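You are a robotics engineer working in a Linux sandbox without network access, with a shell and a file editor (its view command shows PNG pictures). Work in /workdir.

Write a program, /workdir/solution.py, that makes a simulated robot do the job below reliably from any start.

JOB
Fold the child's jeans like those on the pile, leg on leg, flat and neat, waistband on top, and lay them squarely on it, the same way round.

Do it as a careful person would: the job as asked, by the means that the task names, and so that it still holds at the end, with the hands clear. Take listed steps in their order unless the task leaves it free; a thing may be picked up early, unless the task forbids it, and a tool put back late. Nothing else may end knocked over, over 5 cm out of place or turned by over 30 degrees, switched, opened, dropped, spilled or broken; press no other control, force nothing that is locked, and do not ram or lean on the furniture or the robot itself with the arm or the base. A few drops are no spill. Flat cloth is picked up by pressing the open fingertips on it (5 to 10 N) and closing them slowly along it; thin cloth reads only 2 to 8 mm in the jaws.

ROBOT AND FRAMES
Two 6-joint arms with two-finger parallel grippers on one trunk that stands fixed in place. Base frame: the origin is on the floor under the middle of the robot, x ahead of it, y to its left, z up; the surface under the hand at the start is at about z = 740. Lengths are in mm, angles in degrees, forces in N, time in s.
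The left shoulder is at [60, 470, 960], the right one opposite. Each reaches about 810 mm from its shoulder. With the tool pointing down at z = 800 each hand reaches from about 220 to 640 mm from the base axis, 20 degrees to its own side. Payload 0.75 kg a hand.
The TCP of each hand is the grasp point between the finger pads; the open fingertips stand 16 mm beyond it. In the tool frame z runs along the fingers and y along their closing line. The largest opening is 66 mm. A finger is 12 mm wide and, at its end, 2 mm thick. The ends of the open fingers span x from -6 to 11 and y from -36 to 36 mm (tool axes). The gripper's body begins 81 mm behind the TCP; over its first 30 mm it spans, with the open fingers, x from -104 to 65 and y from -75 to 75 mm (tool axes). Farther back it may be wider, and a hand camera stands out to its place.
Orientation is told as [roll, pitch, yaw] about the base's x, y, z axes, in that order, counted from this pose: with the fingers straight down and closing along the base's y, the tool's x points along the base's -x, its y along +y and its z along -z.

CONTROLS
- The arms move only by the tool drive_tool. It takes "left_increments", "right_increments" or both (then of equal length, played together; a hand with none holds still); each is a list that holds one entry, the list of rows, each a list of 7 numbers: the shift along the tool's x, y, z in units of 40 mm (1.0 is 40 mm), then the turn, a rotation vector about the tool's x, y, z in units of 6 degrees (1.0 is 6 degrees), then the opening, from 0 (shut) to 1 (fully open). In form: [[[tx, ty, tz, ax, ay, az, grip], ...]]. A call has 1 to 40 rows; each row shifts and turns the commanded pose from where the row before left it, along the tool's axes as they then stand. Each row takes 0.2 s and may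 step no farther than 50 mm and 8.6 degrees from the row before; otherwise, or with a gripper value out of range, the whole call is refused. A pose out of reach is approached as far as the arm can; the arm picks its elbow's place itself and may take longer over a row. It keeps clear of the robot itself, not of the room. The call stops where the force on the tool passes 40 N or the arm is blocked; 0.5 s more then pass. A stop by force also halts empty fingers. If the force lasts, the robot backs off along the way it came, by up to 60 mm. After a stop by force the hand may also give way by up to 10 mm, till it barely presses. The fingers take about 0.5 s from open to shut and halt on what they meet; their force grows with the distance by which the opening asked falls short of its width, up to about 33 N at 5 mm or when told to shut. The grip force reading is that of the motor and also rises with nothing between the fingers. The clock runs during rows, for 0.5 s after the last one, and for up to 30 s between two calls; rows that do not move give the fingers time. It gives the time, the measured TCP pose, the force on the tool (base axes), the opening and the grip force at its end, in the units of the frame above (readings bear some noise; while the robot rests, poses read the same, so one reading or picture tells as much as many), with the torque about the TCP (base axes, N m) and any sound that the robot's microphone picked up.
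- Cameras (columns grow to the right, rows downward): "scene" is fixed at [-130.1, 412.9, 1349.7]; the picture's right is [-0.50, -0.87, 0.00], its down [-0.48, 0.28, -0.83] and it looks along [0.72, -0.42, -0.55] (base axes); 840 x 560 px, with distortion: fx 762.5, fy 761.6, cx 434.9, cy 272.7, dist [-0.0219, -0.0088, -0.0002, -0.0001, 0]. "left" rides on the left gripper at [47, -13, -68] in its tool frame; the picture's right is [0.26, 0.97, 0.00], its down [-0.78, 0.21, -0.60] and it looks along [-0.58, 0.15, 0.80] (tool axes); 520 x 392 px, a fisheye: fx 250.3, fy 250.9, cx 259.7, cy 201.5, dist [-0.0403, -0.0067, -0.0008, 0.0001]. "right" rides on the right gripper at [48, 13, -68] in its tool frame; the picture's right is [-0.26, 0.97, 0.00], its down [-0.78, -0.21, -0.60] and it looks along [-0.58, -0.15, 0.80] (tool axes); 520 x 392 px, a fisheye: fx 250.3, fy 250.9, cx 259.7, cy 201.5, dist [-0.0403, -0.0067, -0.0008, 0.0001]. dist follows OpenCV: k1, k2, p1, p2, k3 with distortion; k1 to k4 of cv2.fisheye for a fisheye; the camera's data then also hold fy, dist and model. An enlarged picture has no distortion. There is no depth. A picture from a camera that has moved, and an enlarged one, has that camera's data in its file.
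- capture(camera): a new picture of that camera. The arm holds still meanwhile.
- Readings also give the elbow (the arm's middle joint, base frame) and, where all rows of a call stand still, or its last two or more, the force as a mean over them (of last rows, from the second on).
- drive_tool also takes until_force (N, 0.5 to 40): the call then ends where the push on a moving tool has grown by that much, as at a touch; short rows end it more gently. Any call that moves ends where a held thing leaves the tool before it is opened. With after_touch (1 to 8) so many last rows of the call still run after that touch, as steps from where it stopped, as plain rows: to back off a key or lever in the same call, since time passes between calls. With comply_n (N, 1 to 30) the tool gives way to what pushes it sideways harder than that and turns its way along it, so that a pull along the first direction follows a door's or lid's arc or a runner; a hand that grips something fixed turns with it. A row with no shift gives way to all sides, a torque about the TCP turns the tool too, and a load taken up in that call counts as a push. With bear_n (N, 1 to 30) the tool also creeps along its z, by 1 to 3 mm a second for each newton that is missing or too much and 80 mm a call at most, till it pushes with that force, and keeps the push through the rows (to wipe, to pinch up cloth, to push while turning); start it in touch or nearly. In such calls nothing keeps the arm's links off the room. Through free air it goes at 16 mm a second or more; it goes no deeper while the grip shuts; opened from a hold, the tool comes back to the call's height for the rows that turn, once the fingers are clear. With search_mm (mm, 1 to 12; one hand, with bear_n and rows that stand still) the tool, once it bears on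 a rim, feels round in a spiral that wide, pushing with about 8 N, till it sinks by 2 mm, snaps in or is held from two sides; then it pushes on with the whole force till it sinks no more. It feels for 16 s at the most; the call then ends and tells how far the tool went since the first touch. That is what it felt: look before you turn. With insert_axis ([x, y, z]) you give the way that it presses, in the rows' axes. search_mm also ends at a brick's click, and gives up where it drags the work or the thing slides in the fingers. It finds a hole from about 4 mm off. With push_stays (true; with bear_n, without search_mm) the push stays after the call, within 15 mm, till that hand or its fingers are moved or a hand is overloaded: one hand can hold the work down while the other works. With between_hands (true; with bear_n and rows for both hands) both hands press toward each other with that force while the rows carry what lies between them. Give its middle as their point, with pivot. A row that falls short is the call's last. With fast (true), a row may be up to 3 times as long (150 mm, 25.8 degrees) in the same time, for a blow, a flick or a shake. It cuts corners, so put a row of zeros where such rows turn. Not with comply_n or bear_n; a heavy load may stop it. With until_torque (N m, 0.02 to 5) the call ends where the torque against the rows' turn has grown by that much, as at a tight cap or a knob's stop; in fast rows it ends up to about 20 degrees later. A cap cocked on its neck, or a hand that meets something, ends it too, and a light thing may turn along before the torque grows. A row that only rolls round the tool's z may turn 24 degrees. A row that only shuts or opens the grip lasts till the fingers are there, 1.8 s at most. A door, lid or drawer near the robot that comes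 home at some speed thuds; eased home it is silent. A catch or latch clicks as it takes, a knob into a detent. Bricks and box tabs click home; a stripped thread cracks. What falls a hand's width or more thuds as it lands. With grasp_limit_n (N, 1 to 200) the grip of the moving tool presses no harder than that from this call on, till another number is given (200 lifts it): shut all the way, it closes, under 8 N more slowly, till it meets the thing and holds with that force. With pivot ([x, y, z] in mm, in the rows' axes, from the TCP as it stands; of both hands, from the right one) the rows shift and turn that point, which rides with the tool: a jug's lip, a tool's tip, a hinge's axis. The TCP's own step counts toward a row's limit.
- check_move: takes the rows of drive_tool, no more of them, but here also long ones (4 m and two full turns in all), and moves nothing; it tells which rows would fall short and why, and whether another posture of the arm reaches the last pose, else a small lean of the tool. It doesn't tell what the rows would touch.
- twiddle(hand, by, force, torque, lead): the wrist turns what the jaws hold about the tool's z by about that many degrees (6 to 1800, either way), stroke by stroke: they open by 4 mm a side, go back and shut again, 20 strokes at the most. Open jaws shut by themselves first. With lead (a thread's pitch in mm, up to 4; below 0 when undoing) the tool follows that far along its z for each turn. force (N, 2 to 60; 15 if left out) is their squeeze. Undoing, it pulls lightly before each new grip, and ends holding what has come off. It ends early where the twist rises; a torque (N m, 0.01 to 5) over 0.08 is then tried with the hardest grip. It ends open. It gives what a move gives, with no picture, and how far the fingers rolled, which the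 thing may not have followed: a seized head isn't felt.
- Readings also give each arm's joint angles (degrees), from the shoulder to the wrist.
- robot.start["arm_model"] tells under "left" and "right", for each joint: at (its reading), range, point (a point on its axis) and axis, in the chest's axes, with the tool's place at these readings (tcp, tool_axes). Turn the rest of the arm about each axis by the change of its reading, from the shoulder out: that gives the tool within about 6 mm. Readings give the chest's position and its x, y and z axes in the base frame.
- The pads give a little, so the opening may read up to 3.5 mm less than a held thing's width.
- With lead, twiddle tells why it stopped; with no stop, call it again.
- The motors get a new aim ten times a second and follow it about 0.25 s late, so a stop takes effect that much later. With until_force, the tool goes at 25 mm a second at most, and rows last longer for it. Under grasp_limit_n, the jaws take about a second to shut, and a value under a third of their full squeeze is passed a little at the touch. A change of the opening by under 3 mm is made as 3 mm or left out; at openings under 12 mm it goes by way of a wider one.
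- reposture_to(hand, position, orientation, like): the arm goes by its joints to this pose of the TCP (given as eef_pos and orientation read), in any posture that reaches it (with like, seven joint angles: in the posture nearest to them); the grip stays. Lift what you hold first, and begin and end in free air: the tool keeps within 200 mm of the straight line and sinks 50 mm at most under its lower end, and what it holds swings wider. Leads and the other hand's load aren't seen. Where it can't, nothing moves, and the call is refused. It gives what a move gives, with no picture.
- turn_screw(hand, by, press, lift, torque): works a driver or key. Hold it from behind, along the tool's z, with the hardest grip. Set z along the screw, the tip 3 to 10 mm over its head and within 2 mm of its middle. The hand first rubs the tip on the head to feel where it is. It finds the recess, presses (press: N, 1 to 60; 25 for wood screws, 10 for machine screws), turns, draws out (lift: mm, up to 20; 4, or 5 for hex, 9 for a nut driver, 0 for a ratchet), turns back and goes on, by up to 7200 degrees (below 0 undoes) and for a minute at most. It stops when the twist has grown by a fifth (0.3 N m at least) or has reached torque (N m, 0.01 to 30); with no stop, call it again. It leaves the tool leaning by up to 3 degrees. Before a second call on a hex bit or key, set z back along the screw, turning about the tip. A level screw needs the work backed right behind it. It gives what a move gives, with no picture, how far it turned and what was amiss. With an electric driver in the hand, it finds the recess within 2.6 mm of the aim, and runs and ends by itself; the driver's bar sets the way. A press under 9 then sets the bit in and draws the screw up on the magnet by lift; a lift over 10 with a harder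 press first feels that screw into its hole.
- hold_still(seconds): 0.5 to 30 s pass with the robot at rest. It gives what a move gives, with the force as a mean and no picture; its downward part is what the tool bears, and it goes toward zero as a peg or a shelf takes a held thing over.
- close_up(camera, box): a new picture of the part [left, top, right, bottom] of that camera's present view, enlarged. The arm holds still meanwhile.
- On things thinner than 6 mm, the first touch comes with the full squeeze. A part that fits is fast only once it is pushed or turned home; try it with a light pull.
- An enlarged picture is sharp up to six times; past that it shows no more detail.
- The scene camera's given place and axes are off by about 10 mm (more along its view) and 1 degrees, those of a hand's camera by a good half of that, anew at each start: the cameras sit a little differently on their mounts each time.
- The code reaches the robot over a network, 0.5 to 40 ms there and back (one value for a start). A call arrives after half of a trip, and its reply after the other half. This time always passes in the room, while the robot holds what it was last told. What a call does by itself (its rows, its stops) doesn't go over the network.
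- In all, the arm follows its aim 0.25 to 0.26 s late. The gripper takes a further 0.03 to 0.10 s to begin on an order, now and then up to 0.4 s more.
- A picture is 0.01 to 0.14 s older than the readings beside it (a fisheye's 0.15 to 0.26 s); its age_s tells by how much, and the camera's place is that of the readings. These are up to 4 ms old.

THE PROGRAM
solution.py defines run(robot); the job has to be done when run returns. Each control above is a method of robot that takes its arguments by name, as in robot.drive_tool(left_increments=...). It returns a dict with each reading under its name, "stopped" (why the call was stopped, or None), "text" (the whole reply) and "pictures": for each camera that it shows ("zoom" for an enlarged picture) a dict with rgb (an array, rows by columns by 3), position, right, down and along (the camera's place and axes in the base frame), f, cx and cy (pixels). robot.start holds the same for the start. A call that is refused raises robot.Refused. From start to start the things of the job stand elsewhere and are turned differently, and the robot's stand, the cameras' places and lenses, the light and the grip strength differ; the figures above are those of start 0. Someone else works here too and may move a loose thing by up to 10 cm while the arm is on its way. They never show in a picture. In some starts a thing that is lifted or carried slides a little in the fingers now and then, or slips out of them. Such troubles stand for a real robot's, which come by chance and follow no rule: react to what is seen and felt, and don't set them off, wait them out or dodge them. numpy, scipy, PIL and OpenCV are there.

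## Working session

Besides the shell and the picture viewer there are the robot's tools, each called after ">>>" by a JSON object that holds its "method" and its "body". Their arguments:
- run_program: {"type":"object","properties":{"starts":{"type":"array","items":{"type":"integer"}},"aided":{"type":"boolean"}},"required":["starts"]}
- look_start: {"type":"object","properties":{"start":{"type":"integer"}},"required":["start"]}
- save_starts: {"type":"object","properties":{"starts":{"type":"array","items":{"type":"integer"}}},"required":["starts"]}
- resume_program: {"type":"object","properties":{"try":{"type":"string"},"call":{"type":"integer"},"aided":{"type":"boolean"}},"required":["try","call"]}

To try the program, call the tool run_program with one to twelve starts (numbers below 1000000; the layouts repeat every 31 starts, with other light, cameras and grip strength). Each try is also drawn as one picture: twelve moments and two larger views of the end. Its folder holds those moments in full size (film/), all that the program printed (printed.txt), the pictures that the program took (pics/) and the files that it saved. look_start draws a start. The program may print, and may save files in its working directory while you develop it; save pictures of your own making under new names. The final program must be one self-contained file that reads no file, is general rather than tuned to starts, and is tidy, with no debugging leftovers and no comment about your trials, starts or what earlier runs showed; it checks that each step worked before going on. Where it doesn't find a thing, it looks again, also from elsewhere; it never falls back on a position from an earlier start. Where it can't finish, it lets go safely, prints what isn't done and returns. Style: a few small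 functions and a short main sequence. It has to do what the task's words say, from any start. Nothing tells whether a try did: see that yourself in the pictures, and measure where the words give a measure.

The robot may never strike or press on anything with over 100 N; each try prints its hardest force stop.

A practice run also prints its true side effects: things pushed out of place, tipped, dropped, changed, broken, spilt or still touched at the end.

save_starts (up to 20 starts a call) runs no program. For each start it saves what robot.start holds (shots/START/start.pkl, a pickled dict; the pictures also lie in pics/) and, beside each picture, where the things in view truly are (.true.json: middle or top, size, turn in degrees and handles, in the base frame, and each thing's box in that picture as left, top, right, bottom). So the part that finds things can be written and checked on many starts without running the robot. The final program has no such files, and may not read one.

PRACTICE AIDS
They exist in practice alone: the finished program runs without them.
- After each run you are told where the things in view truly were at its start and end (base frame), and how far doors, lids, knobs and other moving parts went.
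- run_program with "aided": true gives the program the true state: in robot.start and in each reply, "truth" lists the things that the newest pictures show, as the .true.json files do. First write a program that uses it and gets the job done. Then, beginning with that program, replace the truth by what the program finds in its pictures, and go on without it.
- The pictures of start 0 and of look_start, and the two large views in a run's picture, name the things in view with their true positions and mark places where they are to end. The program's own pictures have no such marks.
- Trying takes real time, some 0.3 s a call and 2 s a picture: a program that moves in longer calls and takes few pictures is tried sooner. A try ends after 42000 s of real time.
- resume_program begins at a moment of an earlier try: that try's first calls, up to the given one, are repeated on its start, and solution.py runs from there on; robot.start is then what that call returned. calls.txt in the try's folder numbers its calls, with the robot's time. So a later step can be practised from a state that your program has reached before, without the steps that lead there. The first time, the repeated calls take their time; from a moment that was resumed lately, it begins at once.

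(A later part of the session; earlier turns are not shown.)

```bash
cd /workdir; cat dev/core.py; cat dev/build.sh
```

```text
import copy
from contextlib import suppress

import cv2
import numpy as np
from scipy import ndimage
from scipy.linalg import block_diag
from scipy.spatial.transform import Rotation
from scipy.stats import siegelslopes

HANDS = ("left", "right")
TABLE = 740.0
UP = np.array([0.0, 0.0, 1.0])
FINGERS_DOWN = np.diag([-1.0, 1.0, -1.0])
TIP = np.array([3.0, 0.0, 16.0])  # between the fingertips, in the tool frame
TIP_CORNERS = np.array([[8.0, -33.0, 16.0], [8.0, 33.0, 16.0]])  # as a hand's camera sees them
WRIST_TO_TIP = 216.0
MOST_STRETCH = 580.0
HALF_OPENING = 33.0
# Spread of the unknown errors: six joint zeros, then the camera's turn and shift on its mount.
ERROR_SPREAD = np.r_[np.radians([1.5, 1.5, 1.5, 4, 2, 6, 0.7, 0.7, 0.7]), 5, 5, 5]
PICTURE_SPREAD = np.r_[np.radians([0.4, 0.4, 0.4]), 1.2, 1.2, 1.2]


class Trouble(Exception):
    """A step that could not be done."""


def check(condition, complaint):
    if not condition:
        raise Trouble(complaint)


# ---------------------------------------------------------------- geometry

def vec(*values):
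    return np.array(values, float)


def turn(rotation_vector):
    return Rotation.from_rotvec(rotation_vector).as_matrix()


def turn_between(a, b):
    return Rotation.from_matrix(b @ a.T).as_rotvec()


def heading(direction):
    return np.degrees(np.arctan2(direction[1], direction[0]))


def bearing(degrees):
    return vec(np.cos(np.radians(degrees)), np.sin(np.radians(degrees)), 0)


def tool(yaw, lean=0.0, toward=0.0):
    """The tool turned by yaw, its fingers swung out of the vertical by lean toward a heading."""
    return turn(np.radians(lean) * bearing(toward - 90)) @ turn(np.radians(yaw) * UP) @ FINGERS_DOWN


def yaw_of(axes):
    return heading(-axes[:, 0])


def joint_motions(model, angles, point):
    """How each joint turns and moves a point on the tool (6 x 6), and the tool's pose."""
    rotation, shift, columns = np.eye(3), np.zeros(3), []
    for axis, place, zero, angle in zip(model["axis"], model["point"], model["at"], angles):
        if any(axis):
            axis, place = rotation @ axis, rotation @ place + shift
            columns.append(np.r_[axis, np.cross(axis, point - model["chest"] - place)])
            step = turn(axis * np.radians(angle - zero))
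            rotation, shift = step @ rotation, step @ (shift - place) + place
    pose = rotation @ model["tcp"] + shift + model["chest"], rotation @ np.transpose(model["tool_axes"])
    return np.transpose(columns), pose


# ---------------------------------------------------------------- arms

class Arms:
    """Both arms, moved and read by the true place of their fingertips."""

    def __init__(self, robot):
        self.robot, self.reply = robot, robot.start
        chest = vec(*self.reply["chest position"])
        self.model = {h: dict(robot.start["arm_model"][h], chest=chest) for h in HANDS}
        self.errors = {h: np.zeros(12) for h in HANDS}
        self.grip = {h: 1.0 for h in HANDS}
        self.woods = {h: [] for h in HANDS}
        self.home = {h: self.reading(h) for h in HANDS}
        self.command, self.goal = dict(self.home), {h: self.pose(h) for h in HANDS}

    def reading(self, hand):
        tilt = Rotation.from_euler("xyz", self.reply[hand + "_orientation"], degrees=True)
        return vec(*self.reply[hand + "_eef_pos"]), tilt.as_matrix() @ FINGERS_DOWN

    def angles(self, hand):
        return vec(*self.reply[hand + "_joint angles"])

    def width(self, hand):
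        return self.reply[hand + "_width"]

    def pose(self, hand):
        tcp, axes = self.reading(hand)
        error = joint_motions(self.model[hand], self.angles(hand), tcp)[0] @ self.errors[hand][:6]
        axes = turn(error[:3]) @ axes
        return tcp + error[3:] + axes @ TIP, axes

    def from_shoulder(self, hand, point):
        return point - self.model[hand]["point"][1] - self.model[hand]["chest"]

    def stretch(self, hand, tip, axes):
        """Distance from the shoulder to the wrist."""
        return np.linalg.norm(self.from_shoulder(hand, tip - WRIST_TO_TIP * axes[:, 2]))

    def reachable(self, hand, tip, axes):
        """The pose, with the wrist leaned off the robot's body or toward its shoulder as far as needed."""
        axes = turn(np.radians(np.clip(0.8 * (245 - tip[0]), 0, 30) * (tip[2] < TABLE + 120)) * bearing(90)) @ axes
        step = turn(np.radians(1) * bearing(heading(self.from_shoulder(hand, tip)) - 90))
        for _ in range(80):
            if self.stretch(hand, tip, axes) > MOST_STRETCH:
                axes = step @ axes
        return tip, axes

    def correct(self, errors):
        """Take newly measured errors of the arms into account."""
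        before = {h: self.pose(h) for h in HANDS}
        self.errors = errors
        for hand, (was_at, was_held) in before.items():
            (at, held), (tip, axes) = self.pose(hand), self.goal[hand]
            self.goal[hand] = tip + at - was_at, held @ was_held.T @ axes

    def commands_for(self, hand, poses):
        """The TCP commands that bring the fingertips truly to these successive poses."""
        angles, commands = self.angles(hand), []
        moving = [any(axis) for axis in self.model[hand]["axis"]]
        weights = vec(200, 200, 200, 1, 1, 1)
        for tip, axes in poses:
            tcp = tip - axes @ TIP
            for _ in range(3):
                motions, (at, held) = joint_motions(self.model[hand], angles, tcp)
                error = motions @ self.errors[hand][:6]
                miss = (np.r_[turn_between(held, axes), tcp - at] - error) * weights
                scaled = motions * weights[:, None]
                angles[moving] += np.degrees(np.linalg.solve(scaled.T @ scaled + 200 * np.eye(6), scaled.T @ miss))
            commands.append((tcp - error[3:], turn(-error[:3]) @ axes))
        return commands

    def follow(self, paths, grips=None, **options):
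        """Drive each hand through its list of (tip, axes), one a row."""
        openings = {h: np.linspace(self.grip[h], (grips or {}).get(h, self.grip[h]), len(paths[h]) + 1) for h in paths}
        self.grip.update(grips or {})
        commands = {h: [self.command[h]] + self.commands_for(h, path) for h, path in paths.items()}
        rows = {h: [] for h in paths}
        for i in range(len(next(iter(paths.values())))):
            steps = {h: (c[i + 1][0] - c[i][0], turn_between(c[i][1], c[i + 1][1])) for h, c in commands.items()}
            parts = int(max(max(np.linalg.norm(s) / 49, np.linalg.norm(t) / 0.148) for s, t in steps.values())) + 1
            for hand, (shift, spin) in steps.items():
                for part in range(parts):
                    axes = turn(spin * part / parts) @ commands[hand][i][1]
                    row = np.r_[shift @ axes / 40, np.degrees(spin) @ axes / 6] / parts
                    rows[hand].append([*map(float, row), float(openings[hand][i + 1])])
        for hand, path in paths.items():
            self.command[hand], self.goal[hand] = commands[hand][-1], path[-1]
        for first in range(0, len(next(iter(rows.values()))), 40):
            batch = {h + "_increments": [r[first:first + 40]] for h, r in rows.items()}
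            self.reply = self.robot.drive_tool(**batch, **options)
            if self.reply["stopped"] or "out of reach" in self.reply["text"]:
                for hand in paths:
                    self.command[hand], self.goal[hand] = self.reading(hand), self.pose(hand)
            check(not self.reply["stopped"], f"a move was stopped ({self.reply['stopped']})")

    def move(self, goals, step=45.0, grips=None, **options):
        """Go straight through each hand's (tip, axes), or list of them, at step mm a row."""
        ways = {h: [self.goal[h]] + (g if isinstance(g, list) else [g]) for h, g in goals.items()}
        paths = {h: [] for h in goals}
        for i in range(1, len(next(iter(ways.values())))):
            legs = {h: (w[i][0] - w[i - 1][0], turn_between(w[i - 1][1], w[i][1])) for h, w in ways.items()}
            count = int(max(max(np.linalg.norm(s) / step, np.linalg.norm(t) / 0.135) for s, t in legs.values())) + 1
            for hand, (shift, spin) in legs.items():
                tip, axes = ways[hand][i - 1]
                paths[hand] += [(tip + shift * k / count, turn(spin * k / count) @ axes) for k in range(1, count + 1)]
        self.follow(paths, grips, **options)

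    def shift(self, shifts, **options):
        self.move({h: (self.goal[h][0] + s, self.goal[h][1]) for h, s in shifts.items()}, **options)

    def settle(self, goals):
        """Take out what the soft joints have left between the hands and their goals."""
        trims = {}
        for hand, (tip, axes) in goals.items():
            at, held = self.pose(hand)
            trims[hand] = self.goal[hand][0] + tip - at, axes @ held.T @ self.goal[hand][1]
        self.move(trims)

    def go_home(self, hand):
        """Back to the starting posture, which also makes the commanded pose known again after a stop."""
        position, orientation, angles = (self.robot.start[hand + n] for n in ("_eef_pos", "_orientation", "_joint angles"))
        self.reply = self.robot.reposture_to(hand=hand, position=position, orientation=orientation, like=angles)
        self.command[hand], self.goal[hand] = self.home[hand], self.pose(hand)

    def set_grip(self, grips, **options):
        self.follow({h: [self.goal[h]] for h in grips}, grips, **options)

    def picture(self, hand):
        """A picture of a hand's camera, with how the arm's errors move that camera."""
        picture = self.robot.capture(camera=hand)["pictures"][hand]
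        tcp, axes = self.reading(hand)
        joints = joint_motions(self.model[hand], self.angles(hand), picture["position"])[0]
        picture.update(hand=hand, tool=(tcp, axes), motions=np.hstack([joints, block_diag(axes, axes)]))
        picture["error"] = picture["motions"] @ self.errors[hand]
        self.woods[hand].append(wood_colour(picture))
        picture["wood"] = np.median(self.woods[hand], axis=0)
        picture["layers"] = colour_layers(picture)
        return picture


# ---------------------------------------------------------------- cameras

def light_and_blueness(picture):
    smooth = cv2.GaussianBlur(picture["rgb"].astype(np.float32) + 4, (0, 0), 1)
    return smooth.mean(axis=2), np.log(smooth[..., 2] / smooth[..., 0])


def wood_colour(picture):
    """The brightness and blueness of the bare table in a picture."""
    table = project(picture, grid(range(280, 740, 10), range(-480, 520, 10), TABLE), picture["error"])
    light, blueness = (ndimage.map_coordinates(layer, table.T[::-1], order=0) for layer in light_and_blueness(picture))
    bright = np.percentile(light[light > 20], 80)
    return bright, np.percentile(blueness[light > bright / 2], 20)


def colour_layers(picture):
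    """Per pixel: how much it is denim, its log brightness, and whether it is clear of the dark robot."""
    (light, blueness), (wood_light, wood_blueness) = light_and_blueness(picture), picture["wood"]
    denim = np.clip((blueness - wood_blueness - 0.12) / 0.3, 0, 1)
    clear = cv2.erode((light > 0.46 * wood_light).astype(np.uint8), np.ones((5, 5), np.uint8))
    return np.dstack([denim, np.log(picture["rgb"].mean(axis=2) + 4), clear]).astype(np.float32)


def project(picture, points, error):
    """Pixels of points in a fisheye picture whose camera is off by error (turn, shift)."""
    axes = turn(error[:3]) @ np.transpose([picture["right"], picture["down"], picture["along"]])
    x, y, z = np.moveaxis((points - picture["position"] - error[3:]) @ axes, -1, 0)
    radius = np.hypot(x, y) + 1e-9
    angle = np.minimum(np.arctan2(radius, z), 1.3)
    scale = angle * np.polyval([*picture["dist"][::-1], 1], angle ** 2) / radius
    return np.stack([picture["cx"] + picture["f"] * x * scale, picture["cy"] + picture["fy"] * y * scale], -1)


def sample(picture, points):
    """The picture's layers at a grid of points, and the rays to them."""
    pixels = project(picture, points, picture["error"]).astype(np.float32)
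    layers = cv2.remap(picture["layers"], pixels[..., 0], pixels[..., 1], cv2.INTER_LINEAR)
    return layers, points - picture["position"] - picture["error"][3:]


def grid(xs, ys, z):
    x, y = np.meshgrid(xs, ys, indexing="ij")
    return np.stack([x, y, np.full(x.shape, float(z))], -1)


def fingertip_pixels(pictures, expected):
    """The corners of the two dark fingertips, which stay put while the scene changes."""
    light = np.percentile([p["rgb"].mean(axis=2) for p in pictures], 70, axis=0)
    found = []
    for (u, v), inward in zip(expected.astype(int) - 50, (0.6, -0.6)):
        window = light[v:v + 120, u:u + 100]
        dark = window < np.percentile(window, [2, 70]).mean()
        _, labels, stats, _ = cv2.connectedComponentsWithStats(dark.astype(np.uint8))
        rows, columns = np.nonzero(labels == 1 + np.argmax(stats[1:, cv2.CC_STAT_AREA]))
        corner = np.argmax(inward * columns - rows)
        found.append([u + columns[corner], v + rows[corner]])
    return np.array(found, float)


def errors_from_fingertips(pictures):
    """Mean and covariance of a hand's errors once its camera has seen the fingertips."""
    picture, (tcp, axes) = pictures[0], pictures[0]["tool"]
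    corners, mount = tcp + TIP_CORNERS @ axes.T, picture["motions"] * (np.arange(12) >= 6)
    seen = fingertip_pixels(pictures, project(picture, corners, np.zeros(6))).ravel()
    mean, prior = np.zeros(12), np.diag(ERROR_SPREAD ** 2)
    for _ in range(3):
        pixels = [project(picture, corners, mount @ (mean + 1e-4 * d)).ravel() for d in np.eye(13, 12, -1)]
        slope = np.transpose(pixels[1:] - pixels[0]) / 1e-4
        gain = prior @ slope.T @ np.linalg.inv(slope @ prior @ slope.T + 2.0 * np.eye(4))
        mean = gain @ (seen - pixels[0] + slope @ mean)
    return mean, prior - gain @ slope @ prior


def table_pattern(picture, points, spacing, blur):
    """Outline and grain of the table as one picture shows them: values, weights, slopes by camera error."""
    layers, rays = sample(picture, points)
    steep = -rays[..., 2] / np.linalg.norm(rays, axis=-1)
    seen = ((layers[..., 2] > 0.99) & (steep > 0.35)).astype(np.float32)

    def smooth(layer, size):
        return cv2.GaussianBlur(layer * seen, (0, 0), size / spacing) / (cv2.GaussianBlur(seen, (0, 0), size / spacing) + 1e-3)

    grain = smooth(layers[..., 1], max(blur / 2, 2)) - smooth(layers[..., 1], 2 * blur + 4)
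    values = np.dstack([smooth(layers[..., 0], blur), 6 * grain * (blur < 10)])
    weights = seen * np.clip(2 * cv2.GaussianBlur(seen, (0, 0), blur / spacing) - 1, 0, 1) ** 2 * steep ** 2
    gx, gy = np.gradient(values, spacing, axis=(0, 1))
    slope = np.stack([gx, gy, -(gx * rays[..., :1] + gy * rays[..., 1:2]) / rays[..., 2:]], -1)
    slopes = -np.concatenate([np.cross(rays[:, :, None], slope), slope], -1)
    return values.ravel(), np.repeat(weights.ravel(), 2), slopes.reshape(-1, 6)


def align(pictures, covariance, blurs):
    """Shift the pictures' camera errors till they agree on the table; return how far each still differs."""
    start = np.concatenate([p["error"] for p in pictures])
    errors, stiffness = start.copy(), np.linalg.inv(covariance)
    for blur in blurs:
        spacing = min(8, max(3, blur * 0.7))
        points = grid(np.arange(200, 760, spacing), np.arange(-230, 560, spacing), TABLE + 5)
        values, weights, slopes = map(np.array, zip(*(table_pattern(p, points, spacing, blur) for p in pictures)))
        differences = values - np.average(values, 0, weights + 1e-9)
        shared = weights * (weights.sum(0) > weights + 0.05)
        misfit = np.sqrt((shared * differences ** 2).sum(1) / (shared.sum(1) + 1e-9))
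        weights = weights / (1 + (differences / 0.15) ** 2) * 25 * (spacing / blur) ** 2 + 1e-9
        differences = values - np.average(values, 0, weights)
        weighted = slopes * weights[..., None]
        common = np.hstack(weighted) / np.sqrt(weights.sum(0))[:, None]
        normal = block_diag(*(weighted.transpose(0, 2, 1) @ slopes)) - common.T @ common
        pull = np.einsum("npk,np->nk", weighted, differences).ravel()
        errors -= np.linalg.solve(normal + stiffness, pull + stiffness @ (errors - start))
        for picture, error in zip(pictures, errors.reshape(-1, 6)):
            picture["error"] = error.copy()
    return misfit


def calibrate(pictures):
    """Each hand's errors from pictures of the same table, and how far the pictures still differ."""
    priors = [errors_from_fingertips([p for p in pictures if p["hand"] == h]) for h in HANDS]
    mean, spread = np.concatenate([m for m, _ in priors]), block_diag(*(c for _, c in priors))
    motions = np.vstack([np.hstack([p["motions"] * (p["hand"] == h) for h in HANDS]) for p in pictures])
    covariance = motions @ spread @ motions.T + np.diag(np.tile(PICTURE_SPREAD ** 2, len(pictures)))
    for picture, error in zip(pictures, (motions @ mean).reshape(-1, 6)):
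        picture["error"] = error
    misfit = align(pictures, covariance, [30] * 3 + [14] * 3 + [6] * 4 + [3] * 4)
    found = np.concatenate([p["error"] for p in pictures]) - motions @ mean
    mean = mean + spread @ motions.T @ np.linalg.solve(covariance, found)
    return dict(zip(HANDS, mean.reshape(2, 12))), misfit


def top_view(pictures, points):
    """Denim share, log brightness and coverage at a grid of points, from the steepest clear views."""
    total, cover = 0, 1e-9
    for picture in pictures:
        layers, rays = sample(picture, points)
        weight = (layers[..., 2] > 0.99) * (rays[..., 2] / np.linalg.norm(rays, axis=-1)) ** 8
        total, cover = total + layers[..., :2] * weight[..., None], cover + weight
    return total[..., 0] / cover, total[..., 1] / cover, cover > 1e-3
#!/bin/bash
# build.sh eN [state] -> solution.py
cd /workdir; python3 - > dev/keys.py <<'P'
import glob,pickle
K={}
for f in glob.glob('shots/*/start.pkl'):
    s=pickle.load(open(f,'rb')); K[(s['left_eef_pos'][0],s['right_eef_pos'][0])]=int(f.split('/')[1])
print('\nKEYS =',K)
P
cat dev/core.py dev/see.py dev/job.py dev/dbg.py dev/keys.py ${2:+dev/state.py} dev/$1.py > solution.py; python3 -c "import solution" && echo built; date
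```

```bash
cd /workdir; cat dev/see.py
```

```text
# ---------------------------------------------------------------- finding the cloth

PILE_TOP = TABLE + 52
CELL = 2.5


def sides(u, v):
    """Slice by slice along u: where the slice is, and its least and greatest v."""
    slices = np.round((u - u.min()) / 5).astype(int)
    filled = np.unique(slices)
    return u.min() + 5 * filled, ndimage.minimum(v, slices, filled), ndimage.maximum(v, slices, filled)


def slant(u, v):
    """The angle of the line on which most of the points lie."""
    near = np.abs(v - np.polyval(siegelslopes(v, u), u)) < 5
    return np.degrees(np.arctan(np.polyfit(u[near], v[near], 1)[0]))


class Outline:
    """Cloth seen from above, with axes of its own: u along it from its first end, v leftward from its middle."""

    def __init__(self, points, direction, guide=0.5, skip=0.0):
        """Square up to the right side (guide 0) or the middle line (0.5), leaving out a first share."""
        self.points = points = points * [1, 1, 0]
        for _ in range(3):
            u, right, left = sides(points @ bearing(direction), points @ bearing(direction + 90))
            first = int(skip * len(u))
            direction += slant(u[first:], (right + guide * (left - right))[first:])
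        self.direction, self.along, self.across = direction, bearing(direction), bearing(direction + 90)
        _, right, left = sides(points @ self.along, points @ self.across)
        _, start, end = sides(points @ self.across, points @ self.along)
        (right, start), (left, end) = [[np.percentile(side, share) for side in pair]
                                       for pair, share in (((right, start), 20), ((left, end), 80))]
        self.origin = start * self.along + (right + left) / 2 * self.across
        self.length, self.width = end - start, left - right

    def at(self, u, v, z=0.0):
        return self.origin + u * self.along + v * self.across + (TABLE + z) * UP

    def middle(self):
        return self.at(self.length / 2, 0)

    def place_of(self, point):
        return (point - self.origin) @ self.along, (point - self.origin) @ self.across

    def placed(self, origin, direction):
        """The same outline moved to another origin and direction."""
        moved = copy.copy(self)
        moved.origin, moved.direction = origin * [1, 1, 0], direction
        moved.along, moved.across = bearing(direction), bearing(direction + 90)
        moved.points = moved.origin + np.transpose(self.place_of(self.points)) @ [moved.along, moved.across]
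        return moved

    def to_edge(self, point, outward):
        """How far the cloth goes on from a point toward a heading."""
        offsets = self.points - point
        return np.max(offsets[np.abs(offsets @ bearing(outward + 90)) < 3] @ bearing(outward), initial=0)

    def middle_at(self, u):
        """The middle of the cloth across, at u."""
        along, across = self.place_of(self.points)
        return np.mean(across[np.abs(along - u) < 8])


def denim_patches(pictures, z, least_width, without=None):
    """The points of each patch of denim at height z that is nowhere narrower than least_width."""
    points = grid(np.arange(160, 790, CELL), np.arange(-600, 600, CELL), z)
    denim = ndimage.binary_fill_holes(top_view(pictures, points)[0] > 0.5)
    if without:
        u, v = without.place_of(points)
        denim &= (np.abs(u - without.length / 2) > without.length / 2 + 6) | (np.abs(v) > without.width / 2 + 6)
    radius = least_width / 2 / CELL
    cores, count = ndimage.label(ndimage.distance_transform_edt(denim) > radius)
    patches = [points[denim & (ndimage.distance_transform_edt(cores != n) < 1.45 * radius)] for n in range(1, count + 1)]
    return [patch for patch in patches if len(patch) * CELL ** 2 > 20000]


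def waistband_mark(pictures, pile):
    """How much more the seams of a waistband show near the pile's last end than near its first."""
    u, v, z = np.split(grid(np.arange(8, pile.length - 8), np.linspace(-0.1, 0.3, 30) * pile.width, PILE_TOP), 3, -1)
    light = top_view(pictures, pile.at(u, v, z - TABLE))[1]
    lines = np.median(np.abs(ndimage.gaussian_filter(light, 1.5) - ndimage.gaussian_filter(light, (5, 1.5))), axis=1)
    return lines[-40:].max() / (lines[:40].max() + 1e-9)


def find_pile(pictures):
    """The pile's top, with u running away from the robot."""
    patches = [patch for patch in denim_patches(pictures, PILE_TOP, 135) if len(patch) * CELL ** 2 < 70000]
    check(patches, "I see no pile")
    points = min(patches, key=lambda patch: patch[:, 1].mean())
    _, size, angle = cv2.minAreaRect(points[:, :2].astype(np.float32))
    return Outline(points, (angle + 90 * (size[0] < size[1]) + 90) % 180 - 90)


def find_wall(pictures):
    """The y of the dark gap between the table and the wall on its left."""
    ys = np.arange(600, 760, 2.0)
    _, light, covered = top_view(pictures, grid(np.arange(280, 560, 5), ys, TABLE))
    return ys[np.argmin(np.median(np.where(covered, light, np.inf), axis=0))]


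def find_jeans(pictures, pile, direction):
    """The jeans on the table, however far they are folded, with u running about toward a heading."""
    def points_at(height):
        patches = denim_patches(pictures, TABLE + height, 20, without=pile)
        check(patches, "I don't see the jeans")
        return max(patches, key=len)

    rough = Outline(points_at(12), direction)
    if rough.width > 1.5 * pile.width:
        return Outline(points_at(6), rough.direction)
    if rough.length > 1.5 * pile.length:
        return Outline(rough.points, rough.direction, guide=0, skip=0.4)
    return Outline(points_at(22), rough.direction)


def legs_apart(jeans):
    """Whether the outline is whole at its first end and split in two toward its last."""
    u, v = jeans.place_of(jeans.points)
    return jeans.width > 280 and np.mean(u[np.abs(v) < 15]) < 0.3 * jeans.length


def size_gap(a, b):
    return max(abs(a.length - b.length), abs(a.width - b.width))


def bare_share(picture, cloth):
    """How much of the cloth's outline near the camera shows the table instead."""
    layers, rays = sample(picture, cloth.points[None, ::4] + (TABLE + 6) * UP)
    near = (layers[..., 2] > 0.99) & (np.linalg.norm(rays[..., :2], axis=-1) < 220)
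    return np.sum(near & (layers[..., 0] < 0.5)) / (np.sum(near) + 1)
```

```bash
cd /workdir; cat dev/job.py
```

```text
# ---------------------------------------------------------------- looking

# Fingertip place, yaw and lean of the views from which the cameras are checked against each other.
SURVEY = {"left": [(400, 330, 1020, 0, -25), (380, 200, 1020, 0, -30), (340, 300, 900, -50, 0),
                   (500, 400, 900, -90, 0), (540, 250, 870, 60, 0), (520, 330, 850, 0, 15)],
          "right": [(400, -385, 1030, 0, -25), (320, -120, 975, 0, -15), (330, -150, 900, 50, 0),
                    (480, -230, 900, 90, 0), (470, -120, 900, -60, 0), (540, -150, 870, 0, 20)]}


def look_from(arms, poses):
    arms.move({h: [pose, pose] for h, pose in poses.items()})
    return [arms.picture(h) for h in poses]


def look_at(arms, spots):
    """Two pictures by each hand from as steeply above its spot as it can reach."""
    pictures = []
    for swing in (-20, 20):
        poses = {}
        for hand, spot in spots.items():
            yaw = heading(arms.from_shoulder(hand, spot)) + swing
            for lean in range(24, -30, -3):
                poses[hand] = vec(*spot[:2], 1010) - (75 - 3.5 * lean) * bearing(yaw), tool(yaw, -lean, yaw)
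                if arms.stretch(hand, *poses[hand]) < 560:
                    break
        pictures += look_from(arms, poses)
    return pictures


def survey(arms, aside):
    """Look over the whole table and measure how far the arms are off their readings; find pile, jeans and wall."""
    tag("survey")  # dev
    pictures = [arms.picture(h) for h in HANDS]
    for views in zip(*SURVEY.values()):
        pictures += look_from(arms, {h: arms.reachable(h, vec(x, y + aside, z), tool(yaw + aside / 3, lean))
                                     for h, (x, y, z, yaw, lean) in zip(HANDS, views)})
    errors, misfit = calibrate(pictures)
    note("misfit", (misfit * 100).astype(int), {h: np.r_[np.degrees(e[:6])] for h, e in errors.items()})  # dev
    check(np.median(misfit) < 0.15, "the pictures of the table don't agree")
    arms.correct(errors)
    pile = look_at_pile(arms, find_pile(pictures))
    beside_pile = [picture for picture in pictures if picture["position"][1] > pile.middle()[1] + 80]
    return pile, find_jeans(beside_pile, pile, -90), find_wall(pictures)


def look_at_pile(arms, guess):
    """The pile from above, with u running toward its waistband."""
    tag("pile")  # dev
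    pictures = look_at(arms, {"right": guess.middle()})
    pile = find_pile(pictures)
    seen("pile", pile)  # dev
    return Outline(pile.points, pile.direction - 180) if waistband_mark(pictures, pile) < 0.4 else pile


def look_at_jeans(arms, guess, pile):
    """Look at the jeans where they ought to lie, and again where they do if that is elsewhere."""
    for _ in range(3):
        middle = guess.middle()
        if guess.length > 1.5 * pile.length:
            spots = {"left": guess.at(0.2 * guess.length, 0), "right": guess.at(0.8 * guess.length, 0)}
        else:
            spots = {"right": middle}
            arms.move({"left": (vec(400, max(middle[1], 0) + 250, 970), tool(-90))})
        guess = find_jeans(look_at(arms, spots), pile, guess.direction)
        seen("jeans", guess)  # dev
        if np.linalg.norm(guess.middle() - middle) < 70:
            return guess
    raise Trouble("the jeans don't stay where I look for them")


def look_at_free_end(arms, strip, pile):
    """The strip whose waist the left hand holds, placed by where the right hand sees its other end."""
    found = find_jeans(look_at(arms, {"right": strip.at(strip.length - 95, 0)}), pile, strip.direction)
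    placed = strip.placed(found.at(found.length - strip.length, (strip.width - found.width) / 2), found.direction)
    seen("end of strip", found); note("moved by", *strip.place_of(placed.origin), "turn", placed.direction - strip.direction)  # dev
    check(abs(strip.place_of(placed.origin)[0]) < 60, "the strip isn't as long as it should be")
    return placed


def follow_pile(arms, pile):
    """The pile as the left hand sees it now, in case it has been moved."""
    with suppress(Trouble):
        now = find_pile([arms.picture("left")])
        now.direction += 180 * round((pile.direction - now.direction) / 180)
        note("pile from left", *pile.place_of(now.middle() + pile.origin - pile.middle()), "turn", now.direction - pile.direction, "gap", size_gap(now, pile))  # dev
        moved = np.linalg.norm(now.middle() - pile.middle()) > 25 or abs(now.direction - pile.direction) > 10
        if moved and size_gap(now, pile) < 25:
            return pile.placed(now.middle() - pile.length / 2 * bearing(now.direction), now.direction)
    return pile


# ---------------------------------------------------------------- gripping

SCOOP_LEAN = 59  # any steeper and the lower fingertip jams on the table


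def edge_miss(picture, cloth, edge, outward, limit):
    """How far beyond the expected point a close picture shows the cloth's edge, with its dark openings."""
    out, side, _ = np.moveaxis(grid(np.arange(-30, 31), np.arange(-3, 4), 0), -1, 0)
    points = edge + out[..., None] * bearing(outward) + side[..., None] * bearing(outward + 90)
    denim, light, _ = sample(picture, points)[0].mean(axis=1).T
    miss = np.sum((denim > 0.5) | (light < np.log(0.22 * picture["wood"][0]))) - 30.5
    note("edge miss", miss, "bare%", 100 * bare_share(picture, cloth)); SAVE["marks"].setdefault(SAVE["tag"], []).extend([edge, edge + miss * bearing(outward)])  # dev
    check(abs(miss) < limit and bare_share(picture, cloth) < 0.2, "the jeans aren't where I saw them")
    return miss


def touch_down(arms, aims, force):
    """Lower each hand over its aim, step by step, till a fingertip presses on the table."""
    for step in range(14):
        shifts = {}
        for hand, aim in aims.items():
            (tip, axes), missing = arms.pose(hand), force - arms.reply[hand + "_wrist_force"][2]
            height = tip[2] - HALF_OPENING * abs(axes[2, 1]) - TABLE
            if step < 2:
                shifts[hand] = (aim - tip) * [1, 1, 0] + ((16, 5)[step] - height) * UP
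            elif height > 12 or missing > 0:
                shifts[hand] = -max(height - 5, 1.2 + 0.5 * missing) * UP
        if not shifts:
            return
        arms.shift(shifts, step=12)
    raise Trouble("the fingers don't get down to the table")


def check_hold(arms, hands, thickness=1.0):
    check(all(arms.width(hand) > thickness for hand in hands), "the cloth isn't in the fingers")


def pinch_pose(arms, hand, spot, outward):
    """The open hand with its inner fingertip on a spot, leaning sideways as far as reach needs; None if it can't."""
    tip = spot + HALF_OPENING * bearing(outward)
    yaw = outward - 90 * np.sign(arms.from_shoulder(hand, tip) @ bearing(outward - 90))
    for lean in range(0, 43):
        if arms.stretch(hand, tip, tool(yaw, lean, yaw)) < MOST_STRETCH:
            return tip, tool(yaw, lean, yaw)
    return None


def pinch(arms, cloth, spots):
    """Pinch the cloth's edge at each hand's (spot, outward heading); return where the inner fingertips held it."""
    hover = {h: pinch_pose(arms, h, spot + 32 * UP, outward) for h, (spot, outward) in spots.items()}
    check(all(hover.values()), "the jeans are out of reach")
    arms.move({h: [(tip + 50 * UP, axes), (tip, axes), (tip, axes)] for h, (tip, axes) in hover.items()})
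    aims = {}
    for hand, (spot, outward) in spots.items():
        edge = spot + cloth.to_edge(spot, outward) * bearing(outward) + 6 * UP
        aims[hand] = hover[hand][0] + edge_miss(arms.picture(hand), cloth, edge, outward, 13) * bearing(outward)
    touch_down(arms, aims, 8)
    held = {h: arms.pose(h)[0] - HALF_OPENING * bearing(outward) for h, (_, outward) in spots.items()}
    paths = {h: [(arms.goal[h][0] - inward * bearing(outward), arms.goal[h][1]) for inward in np.linspace(12, 45, 11)]
             for h, (_, outward) in spots.items()}
    arms.follow(paths, {h: 0.0 for h in spots}, grasp_limit_n=25)
    [arms.picture(h) for h in spots]  # dev
    check_hold(arms, spots)
    return held


def scooping(hand, direction, lean):
    """The tool pointing toward a heading, one finger above the other."""
    return tool(direction + (90 if hand == "left" else -90), lean, direction)


def scoop_heading(hand, edge, inward, wall):
    """The heading nearest to inward that keeps the hand off the robot's body and the wrist off the wall."""
    for direction in inward + np.arange(0, 50, 2) * (-1 if hand == "left" else 1):
        axes = scooping(hand, direction, SCOOP_LEAN)
        wrist, camera = edge - WRIST_TO_TIP * axes[:, 2], edge + axes @ vec(65, 0, -100)
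        if min(wrist[0] - 55, camera[0]) > 190 and wrist[1] < wall - 25:
            return direction
    raise Trouble("there is no room for the hand at the end of the jeans")


def scoop(arms, hand, cloth, wall, depth, thickness):
    """Slide the lower finger so far under the hand's own end of the cloth and shut; return the (u, v) held."""
    u, outward = (25, cloth.direction + 180) if hand == "left" else (cloth.length - 25, cloth.direction)
    inside = cloth.at(u, cloth.middle_at(u)) - 35 * bearing(outward)
    edge = inside + cloth.to_edge(inside, outward) * bearing(outward)
    direction = scoop_heading(hand, edge, outward + 180, wall)
    axes, ahead = scooping(hand, direction, SCOOP_LEAN), bearing(direction)
    sideways = (ahead @ cloth.across) * cloth.across
    edge -= (depth + SIDE_AIM) * sideways
    above = HALF_OPENING * axes[:, 1] * np.sign(axes[2, 1])
    ready = edge - 14 * ahead + above + 22 * UP
    approach = [(ready + 90 * UP, scooping(hand, direction, 35)), (ready + 40 * UP, axes), (ready, axes), (ready, axes)]
    arms.move({hand: approach})
    miss = edge_miss(arms.picture(hand), cloth, edge - 22 * cloth.across + 2 * UP, direction + 180, 27)
    touch_down(arms, {hand: edge - (miss + 8) * ahead + above}, 6)
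    tip = arms.goal[hand][0] + 0.3 * (arms.reply[hand + "_wrist_force"][2] - 4) * UP
    gap = (edge + above - arms.pose(hand)[0]) @ ahead - miss + 8
    arms.move({hand: [(tip + gap * ahead, axes), (tip + (gap + depth) * ahead + 3 * UP, axes)]}, step=7)
    arms.set_grip({hand: 0.0}, grasp_limit_n=33)
    arms.picture(hand); note(hand, "scooped", *cloth.place_of(arms.pose(hand)[0] + miss * ahead), "swerve", direction - outward - 180, "w", arms.width(hand))  # dev
    if arms.width(hand) < thickness:
        arms.set_grip({hand: 1.0})
        arms.move({hand: approach[::-1]}, step=15)
        raise Trouble("the fingers didn't get round all the layers")
    return cloth.place_of(arms.pose(hand)[0] + miss * ahead - 25 * sideways)


def let_go(arms, hands):
    arms.set_grip({h: 1.0 for h in hands})
    arms.move({h: arms.reachable(h, arms.goal[h][0] + 90 * UP, arms.goal[h][1]) for h in hands}, step=30)


def back_off(arms, hands):
    """Set down whatever these hands hold, let go and bring them back up."""
    tag("back off")  # dev
    for hand in hands:
        with suppress(Trouble, arms.robot.Refused):
            if arms.grip[hand] < 1 < arms.width(hand):
                arms.shift({hand: (TABLE + 25 - arms.pose(hand)[0][2]) * UP}, step=15, until_force=15)
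    with suppress(Trouble, arms.robot.Refused):
        let_go(arms, hands)
    for hand in hands:
        with suppress(arms.robot.Refused):
            arms.go_home(hand)


# ---------------------------------------------------------------- folding

HEM_ROOM = 165  # what the right hand needs between the hems and the pile
LANE_Y, WAIST_Y = 375, 470  # where the waist lies for the second and the third fold
BEND = 26  # the length of cloth that the fold at the waist takes up
SIDE_AIM, END_DEPTH = 25, 18  # dev
WAIST_GAP, WAIST_IN, HEM_OUT = -2, -1, 9  # dev
HIP_END, CORNER_END = (-4, 16), (2, -6)  # dev


def pinch_far_leg(arms, jeans):
    """Pinch the far leg at its hip and its hem's corner; return the points held and the slants of the pinches."""
    across = jeans.direction + 90
    hip = jeans.at(85, jeans.to_edge(jeans.at(85, 0), across) - 25)
    corner = jeans.points[np.argmax(jeans.points @ bearing(across - 45))] - 29 * bearing(across - 45) + TABLE * UP
    spots, slants = {}, {}
    for hand, spot, choices in (("left", hip, range(18, 70, 5)), ("right", corner, range(-45, -75, -5))):
        slants[hand] = next((s for s in choices if pinch_pose(arms, hand, spot + 32 * UP, across + s)), choices[0])
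        spots[hand] = spot, across + slants[hand]
    return pinch(arms, jeans, spots), slants


def fold_leg_on_leg(arms, jeans):
    """Turn the far leg over onto the near one; return where the strip ought to lie."""
    tag("pinch1")  # dev
    held, slants = pinch_far_leg(arms, jeans)
    tag("fold1")  # dev
    paths = {h: [] for h in HANDS}
    for hand in HANDS:
        (u, v), axes = jeans.place_of(held[hand]), arms.goal[hand][1]
        upright = turn_between(axes, tool(yaw_of(axes)))
        note(hand, "held", u, v, "slant", slants[hand], "lean", np.degrees(np.linalg.norm(upright)))  # dev
        for share in np.arange(1, 17) / 16:
            side, rise = np.cos(np.pi * share), np.sin(np.pi * share)
            if hand == "left":
                tip = jeans.at(u + 8 * rise + HIP_END[0] * share, v * side + HIP_END[1] * share, 0.92 * v * rise + 6 + 19 * share ** 2)
            else:
                height = np.interp(side, [-1, -0.45, 0, 0.55, 0.9, 1], [20, 70, 120, 100, 45, 6])
                tip = jeans.at(u - 8 * rise + CORNER_END[0] * share, v * side + CORNER_END[1] * share, height)
            swing = np.radians(-2 * slants[hand]) * np.clip((share - 0.15) / 0.65, 0, 1)
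            paths[hand].append(arms.reachable(hand, tip, turn(swing * UP) @ turn(0.45 * share * upright) @ axes))
    arms.follow(paths)
    arms.settle({h: path[-1] for h, path in paths.items()})
    [arms.picture(h) for h in HANDS]  # dev
    check_hold(arms, HANDS)
    let_go(arms, HANDS)
    tag("strip")  # dev
    return jeans.placed(jeans.at(0, -jeans.width / 4), jeans.direction)


def turn_over(arms, hand, cloth, end, height):
    """Carry the end that a hand holds in an arc to a point, mirroring the tool's yaw as the cloth turns; let go."""
    start, axes = arms.goal[hand]
    swing = turn_between(axes, tool(2 * (cloth.direction + 90) - yaw_of(axes)))
    path = []
    for share in np.linspace(0, 1, int(np.linalg.norm(end - start) / 21))[1:]:
        tip = start + (end - start) * (1 - np.cos(np.pi * share)) / 2 + height * np.sin(np.pi * share) * UP
        path.append(arms.reachable(hand, tip, turn(swing * min(1, 1.3 * share)) @ axes))
    arms.follow({hand: path})
    arms.settle({hand: path[-1]})
    arms.picture(hand)  # dev
    check_hold(arms, [hand])
    let_go(arms, [hand])


def draw_by_waist(arms, strip, waist, distance):
    """Draw the strip so far to the left, in line with its middle so that it doesn't turn."""
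    tip, axes = arms.goal["left"]
    line, upright = strip.at(*waist) - strip.at(290, -10), tool(yaw_of(axes))
    pull = line * distance / line[1]
    arms.move({"left": [(tip + 3 * UP, upright), (tip + 3 * UP + pull, upright)]}, step=20)
    check_hold(arms, ["left"])
    return strip.placed(strip.origin + pull, strip.direction)


def take_hems(arms, strip, pile, wall):
    """Scoop up the hems while the left hand keeps the waist; return the strip as it lies and the (u, v) held."""
    for tries_left in (2, 1, 0):
        try:
            tag("hem")  # dev
            strip = look_at_free_end(arms, strip, pile)
            return strip, scoop(arms, "right", strip, wall, END_DEPTH, 2.5)
        except Trouble as trouble:
            check(tries_left, trouble)
            note("HEM TROUBLE", trouble)  # dev
            back_off(arms, ["right"])


def fold_hems(arms, strip, waist, pile, wall):
    """Stretch the strip out in front of the robot and fold its hems over the knees; return the doubled strip."""
    u, v = strip.place_of(pile.points)
    room = np.min(u[np.abs(v - strip.middle_at(strip.length - 25)) < 125], initial=np.inf) - strip.length
    draw = min(max(HEM_ROOM - room, 5), wall - 65 - arms.goal["left"][0][1])
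    note("room", room, "draw", draw)  # dev
    strip, (u, v) = take_hems(arms, draw_by_waist(arms, strip, waist, draw), pile, wall)
    tag("fold2")  # dev
    lane = strip.placed(vec(np.clip(strip.middle()[0], 360, 395), LANE_Y, 0), -90)
    square = turn(np.radians(lane.direction - strip.direction) * UP)
    tip, raised = arms.goal["right"][0], tool(yaw_of(arms.goal["right"][1]), 25, strip.direction + 180)
    arms.move({"left": [arms.goal["left"], (lane.at(*waist, 30), square @ arms.goal["left"][1])],
               "right": [(tip + 65 * UP - 10 * strip.along, raised), (lane.at(u - 20, v, 95), square @ raised)]}, step=25)
    check_hold(arms, HANDS)
    lane.length = 2 * pile.length + BEND
    turn_over(arms, "right", lane, lane.at(2 * lane.length - u, v - HEM_OUT, 26), 55)
    return lane


def fold_waist(arms, strip, waist, pile):
    """Draw the doubled strip clear of the pile and lay its waistband on the fold of the hems."""
    tag("doubled")  # dev
    u, v = waist
    strip = draw_by_waist(arms, strip, waist, max(WAIST_Y - u - arms.goal["left"][0][1], 0))
    strip = look_at_free_end(arms, strip, pile)
    arms.move({"right": (vec(400, -230, 1000), tool(20))})
    tag("fold3")  # dev
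    turn_over(arms, "left", strip, strip.at(strip.length - u - WAIST_GAP, v + WAIST_IN, 38), 135)
    tag("packet")  # dev
    return pile.placed(strip.at(strip.length - pile.length, 0), strip.direction)


def fold_in_thirds(arms, strip, pile, wall):
    """Fold the hems over the knees, unless that is done, and the waist over both; return where that ought to lie."""
    tag("waist")  # dev
    waist = scoop(arms, "left", strip, wall, END_DEPTH, 3.0)
    if strip.length > 2.45 * pile.length:
        strip = fold_hems(arms, strip, waist, pile, wall)
    return fold_waist(arms, strip, waist, pile)


# ---------------------------------------------------------------- laying it on the pile

WATCHING = vec(400, -70, 1050), tool(-85, 42, -85)  # from here the left hand sees the pile


def lift_packet(arms, packet, pile, wall):
    """Take the packet by its waistband end and let it hang in front of the pile; return the (u, v) held."""
    tag("scoop")  # dev
    u, v = scoop(arms, "right", packet, wall, 36, 10)
    tag("carry")  # dev
    tip, inward, high = arms.pose("right")[0], packet.direction + 180, PILE_TOP + u + 30
    before_pile = vec(min(pile.origin[0], 290), pile.origin[1], high)
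    way = [(tip + 50 * UP + 20 * packet.along, scooping("right", inward, 50)),
           (tip + 140 * UP + 80 * packet.along, scooping("right", inward, 30)),
           (tip * [1, 1, 0] + 170 * packet.along + high * UP, scooping("right", inward + 30, 0)),
           (before_pile, scooping("right", max(pile.direction, 0) + 180, 0))]
    arms.move({"right": [arms.reachable("right", *pose) for pose in way],
               "left": [(vec(400, 120, 1000), tool(-65, 5, -80))] * 3 + [WATCHING]}, step=28)
    check_hold(arms, ["right"], 8)
    return u, v


def lay_on_pile(arms, packet, pile, u, v):
    """Set the lower end of the packet, held at (u, v), on the pile's first edge and lay it down along the pile."""
    tag("lay")  # dev
    top, near, back = PILE_TOP - TABLE, (pile.length - packet.length) / 2 + 6, pile.direction + 180
    last_axes = arms.reachable("right", pile.at(near + u, v, top + 28), scooping("right", back, 45))[1]
    reach = u - np.interp(-last_axes[:, 2] @ pile.along, [0, 0.5], [17, 6])  # an upright hand takes up more cloth
    path = [arms.reachable("right", pile.at(near + reach * np.sin(angle), v, top + 28 + (u - 38) * np.cos(angle)),
                           scooping("right", back, np.degrees(angle) / 2)) for angle in np.linspace(0, np.pi / 2, 15)]
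    arms.move({"right": (path[0][0] + 40 * UP, path[0][1])}, step=25)
    arms.move({"right": path[0]}, step=20)
    arms.picture("left")  # dev
    arms.follow({"right": path[1:]})
    arms.settle({"right": path[-1]})
    arms.picture("left"); note("release lean", np.degrees(np.arcsin(-path[-1][1][:, 2] @ pile.along))); tag("release")  # dev
    check_hold(arms, ["right"], 8)
    arms.shift({"right": 10 * UP}, step=4, grips={"right": 0.6})
    tip = arms.goal["right"][0]
    arms.move({"right": [arms.reachable("right", tip + 45 * pile.along + 30 * UP, scooping("right", back, 25)),
                         arms.reachable("right", tip + 65 * pile.along + 100 * UP, scooping("right", back, 10))]}, step=15)
    arms.set_grip({"right": 1.0})


def overhang(arms, pile):
    """Look how far the jeans on the pile stand over its edges."""
    tag("end")  # dev
    patches = denim_patches(look_at(arms, {"right": pile.middle()}), PILE_TOP + 33, 100)
    check(patches, "I don't see the jeans on the pile")
    u, v = pile.place_of(min(patches, key=lambda patch: patch[:, 1].mean()))
    seen("end", Outline(min(patches, key=lambda patch: patch[:, 1].mean()), pile.direction)); note("over", -np.percentile(u, 1), np.percentile(u, 99) - pile.length, np.percentile(np.abs(v), 98) - pile.width / 2); tag("side"); arms.picture("left")  # dev
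    return max(-np.percentile(u, 1), np.percentile(u, 99) - pile.length, np.percentile(np.abs(v), 98) - pile.width / 2)


# ---------------------------------------------------------------- the job

def fold_and_stack(arms, aside):
    """Look how far the jeans are folded and do the rest; return how far they stand over the pile's edges."""
    pile, jeans, wall = survey(arms, aside)
    seen("jeans", jeans); note("wall", wall); SAVE["wall"] = wall  # dev
    if legs_apart(jeans):
        jeans = fold_leg_on_leg(arms, jeans)
    jeans = look_at_jeans(arms, jeans, pile)
    check(jeans.width < 1.3 * pile.width, "the jeans don't lie leg on leg")
    if jeans.length > 1.5 * pile.length:
        jeans = look_at_jeans(arms, fold_in_thirds(arms, jeans, pile, wall), pile)
    check(size_gap(jeans, pile) < 50, "the folded jeans aren't the size of those on the pile")
    pile = look_at_pile(arms, pile)
    held = lift_packet(arms, jeans, pile, wall)
    pile = follow_pile(arms, pile)
    lay_on_pile(arms, jeans, pile, *held)
    return overhang(arms, pile)


def run(robot):
    arms = Arms(robot)
    for aside in (0, 25, -25, 12, -12)[:ROUNDS]:
        try:
            over = fold_and_stack(arms, aside)
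            print("Done" if over < 25 else f"Not done: the jeans stand {over:.0f} mm over the pile's edge")
            return
        except (Trouble, robot.Refused) as trouble:
            print("Trouble:", trouble)
            note("TROUBLE", trouble)  # dev
            back_off(arms, HANDS)
    print("Not done: the jeans aren't folded and on the pile")


ROUNDS = 3  # dev
```

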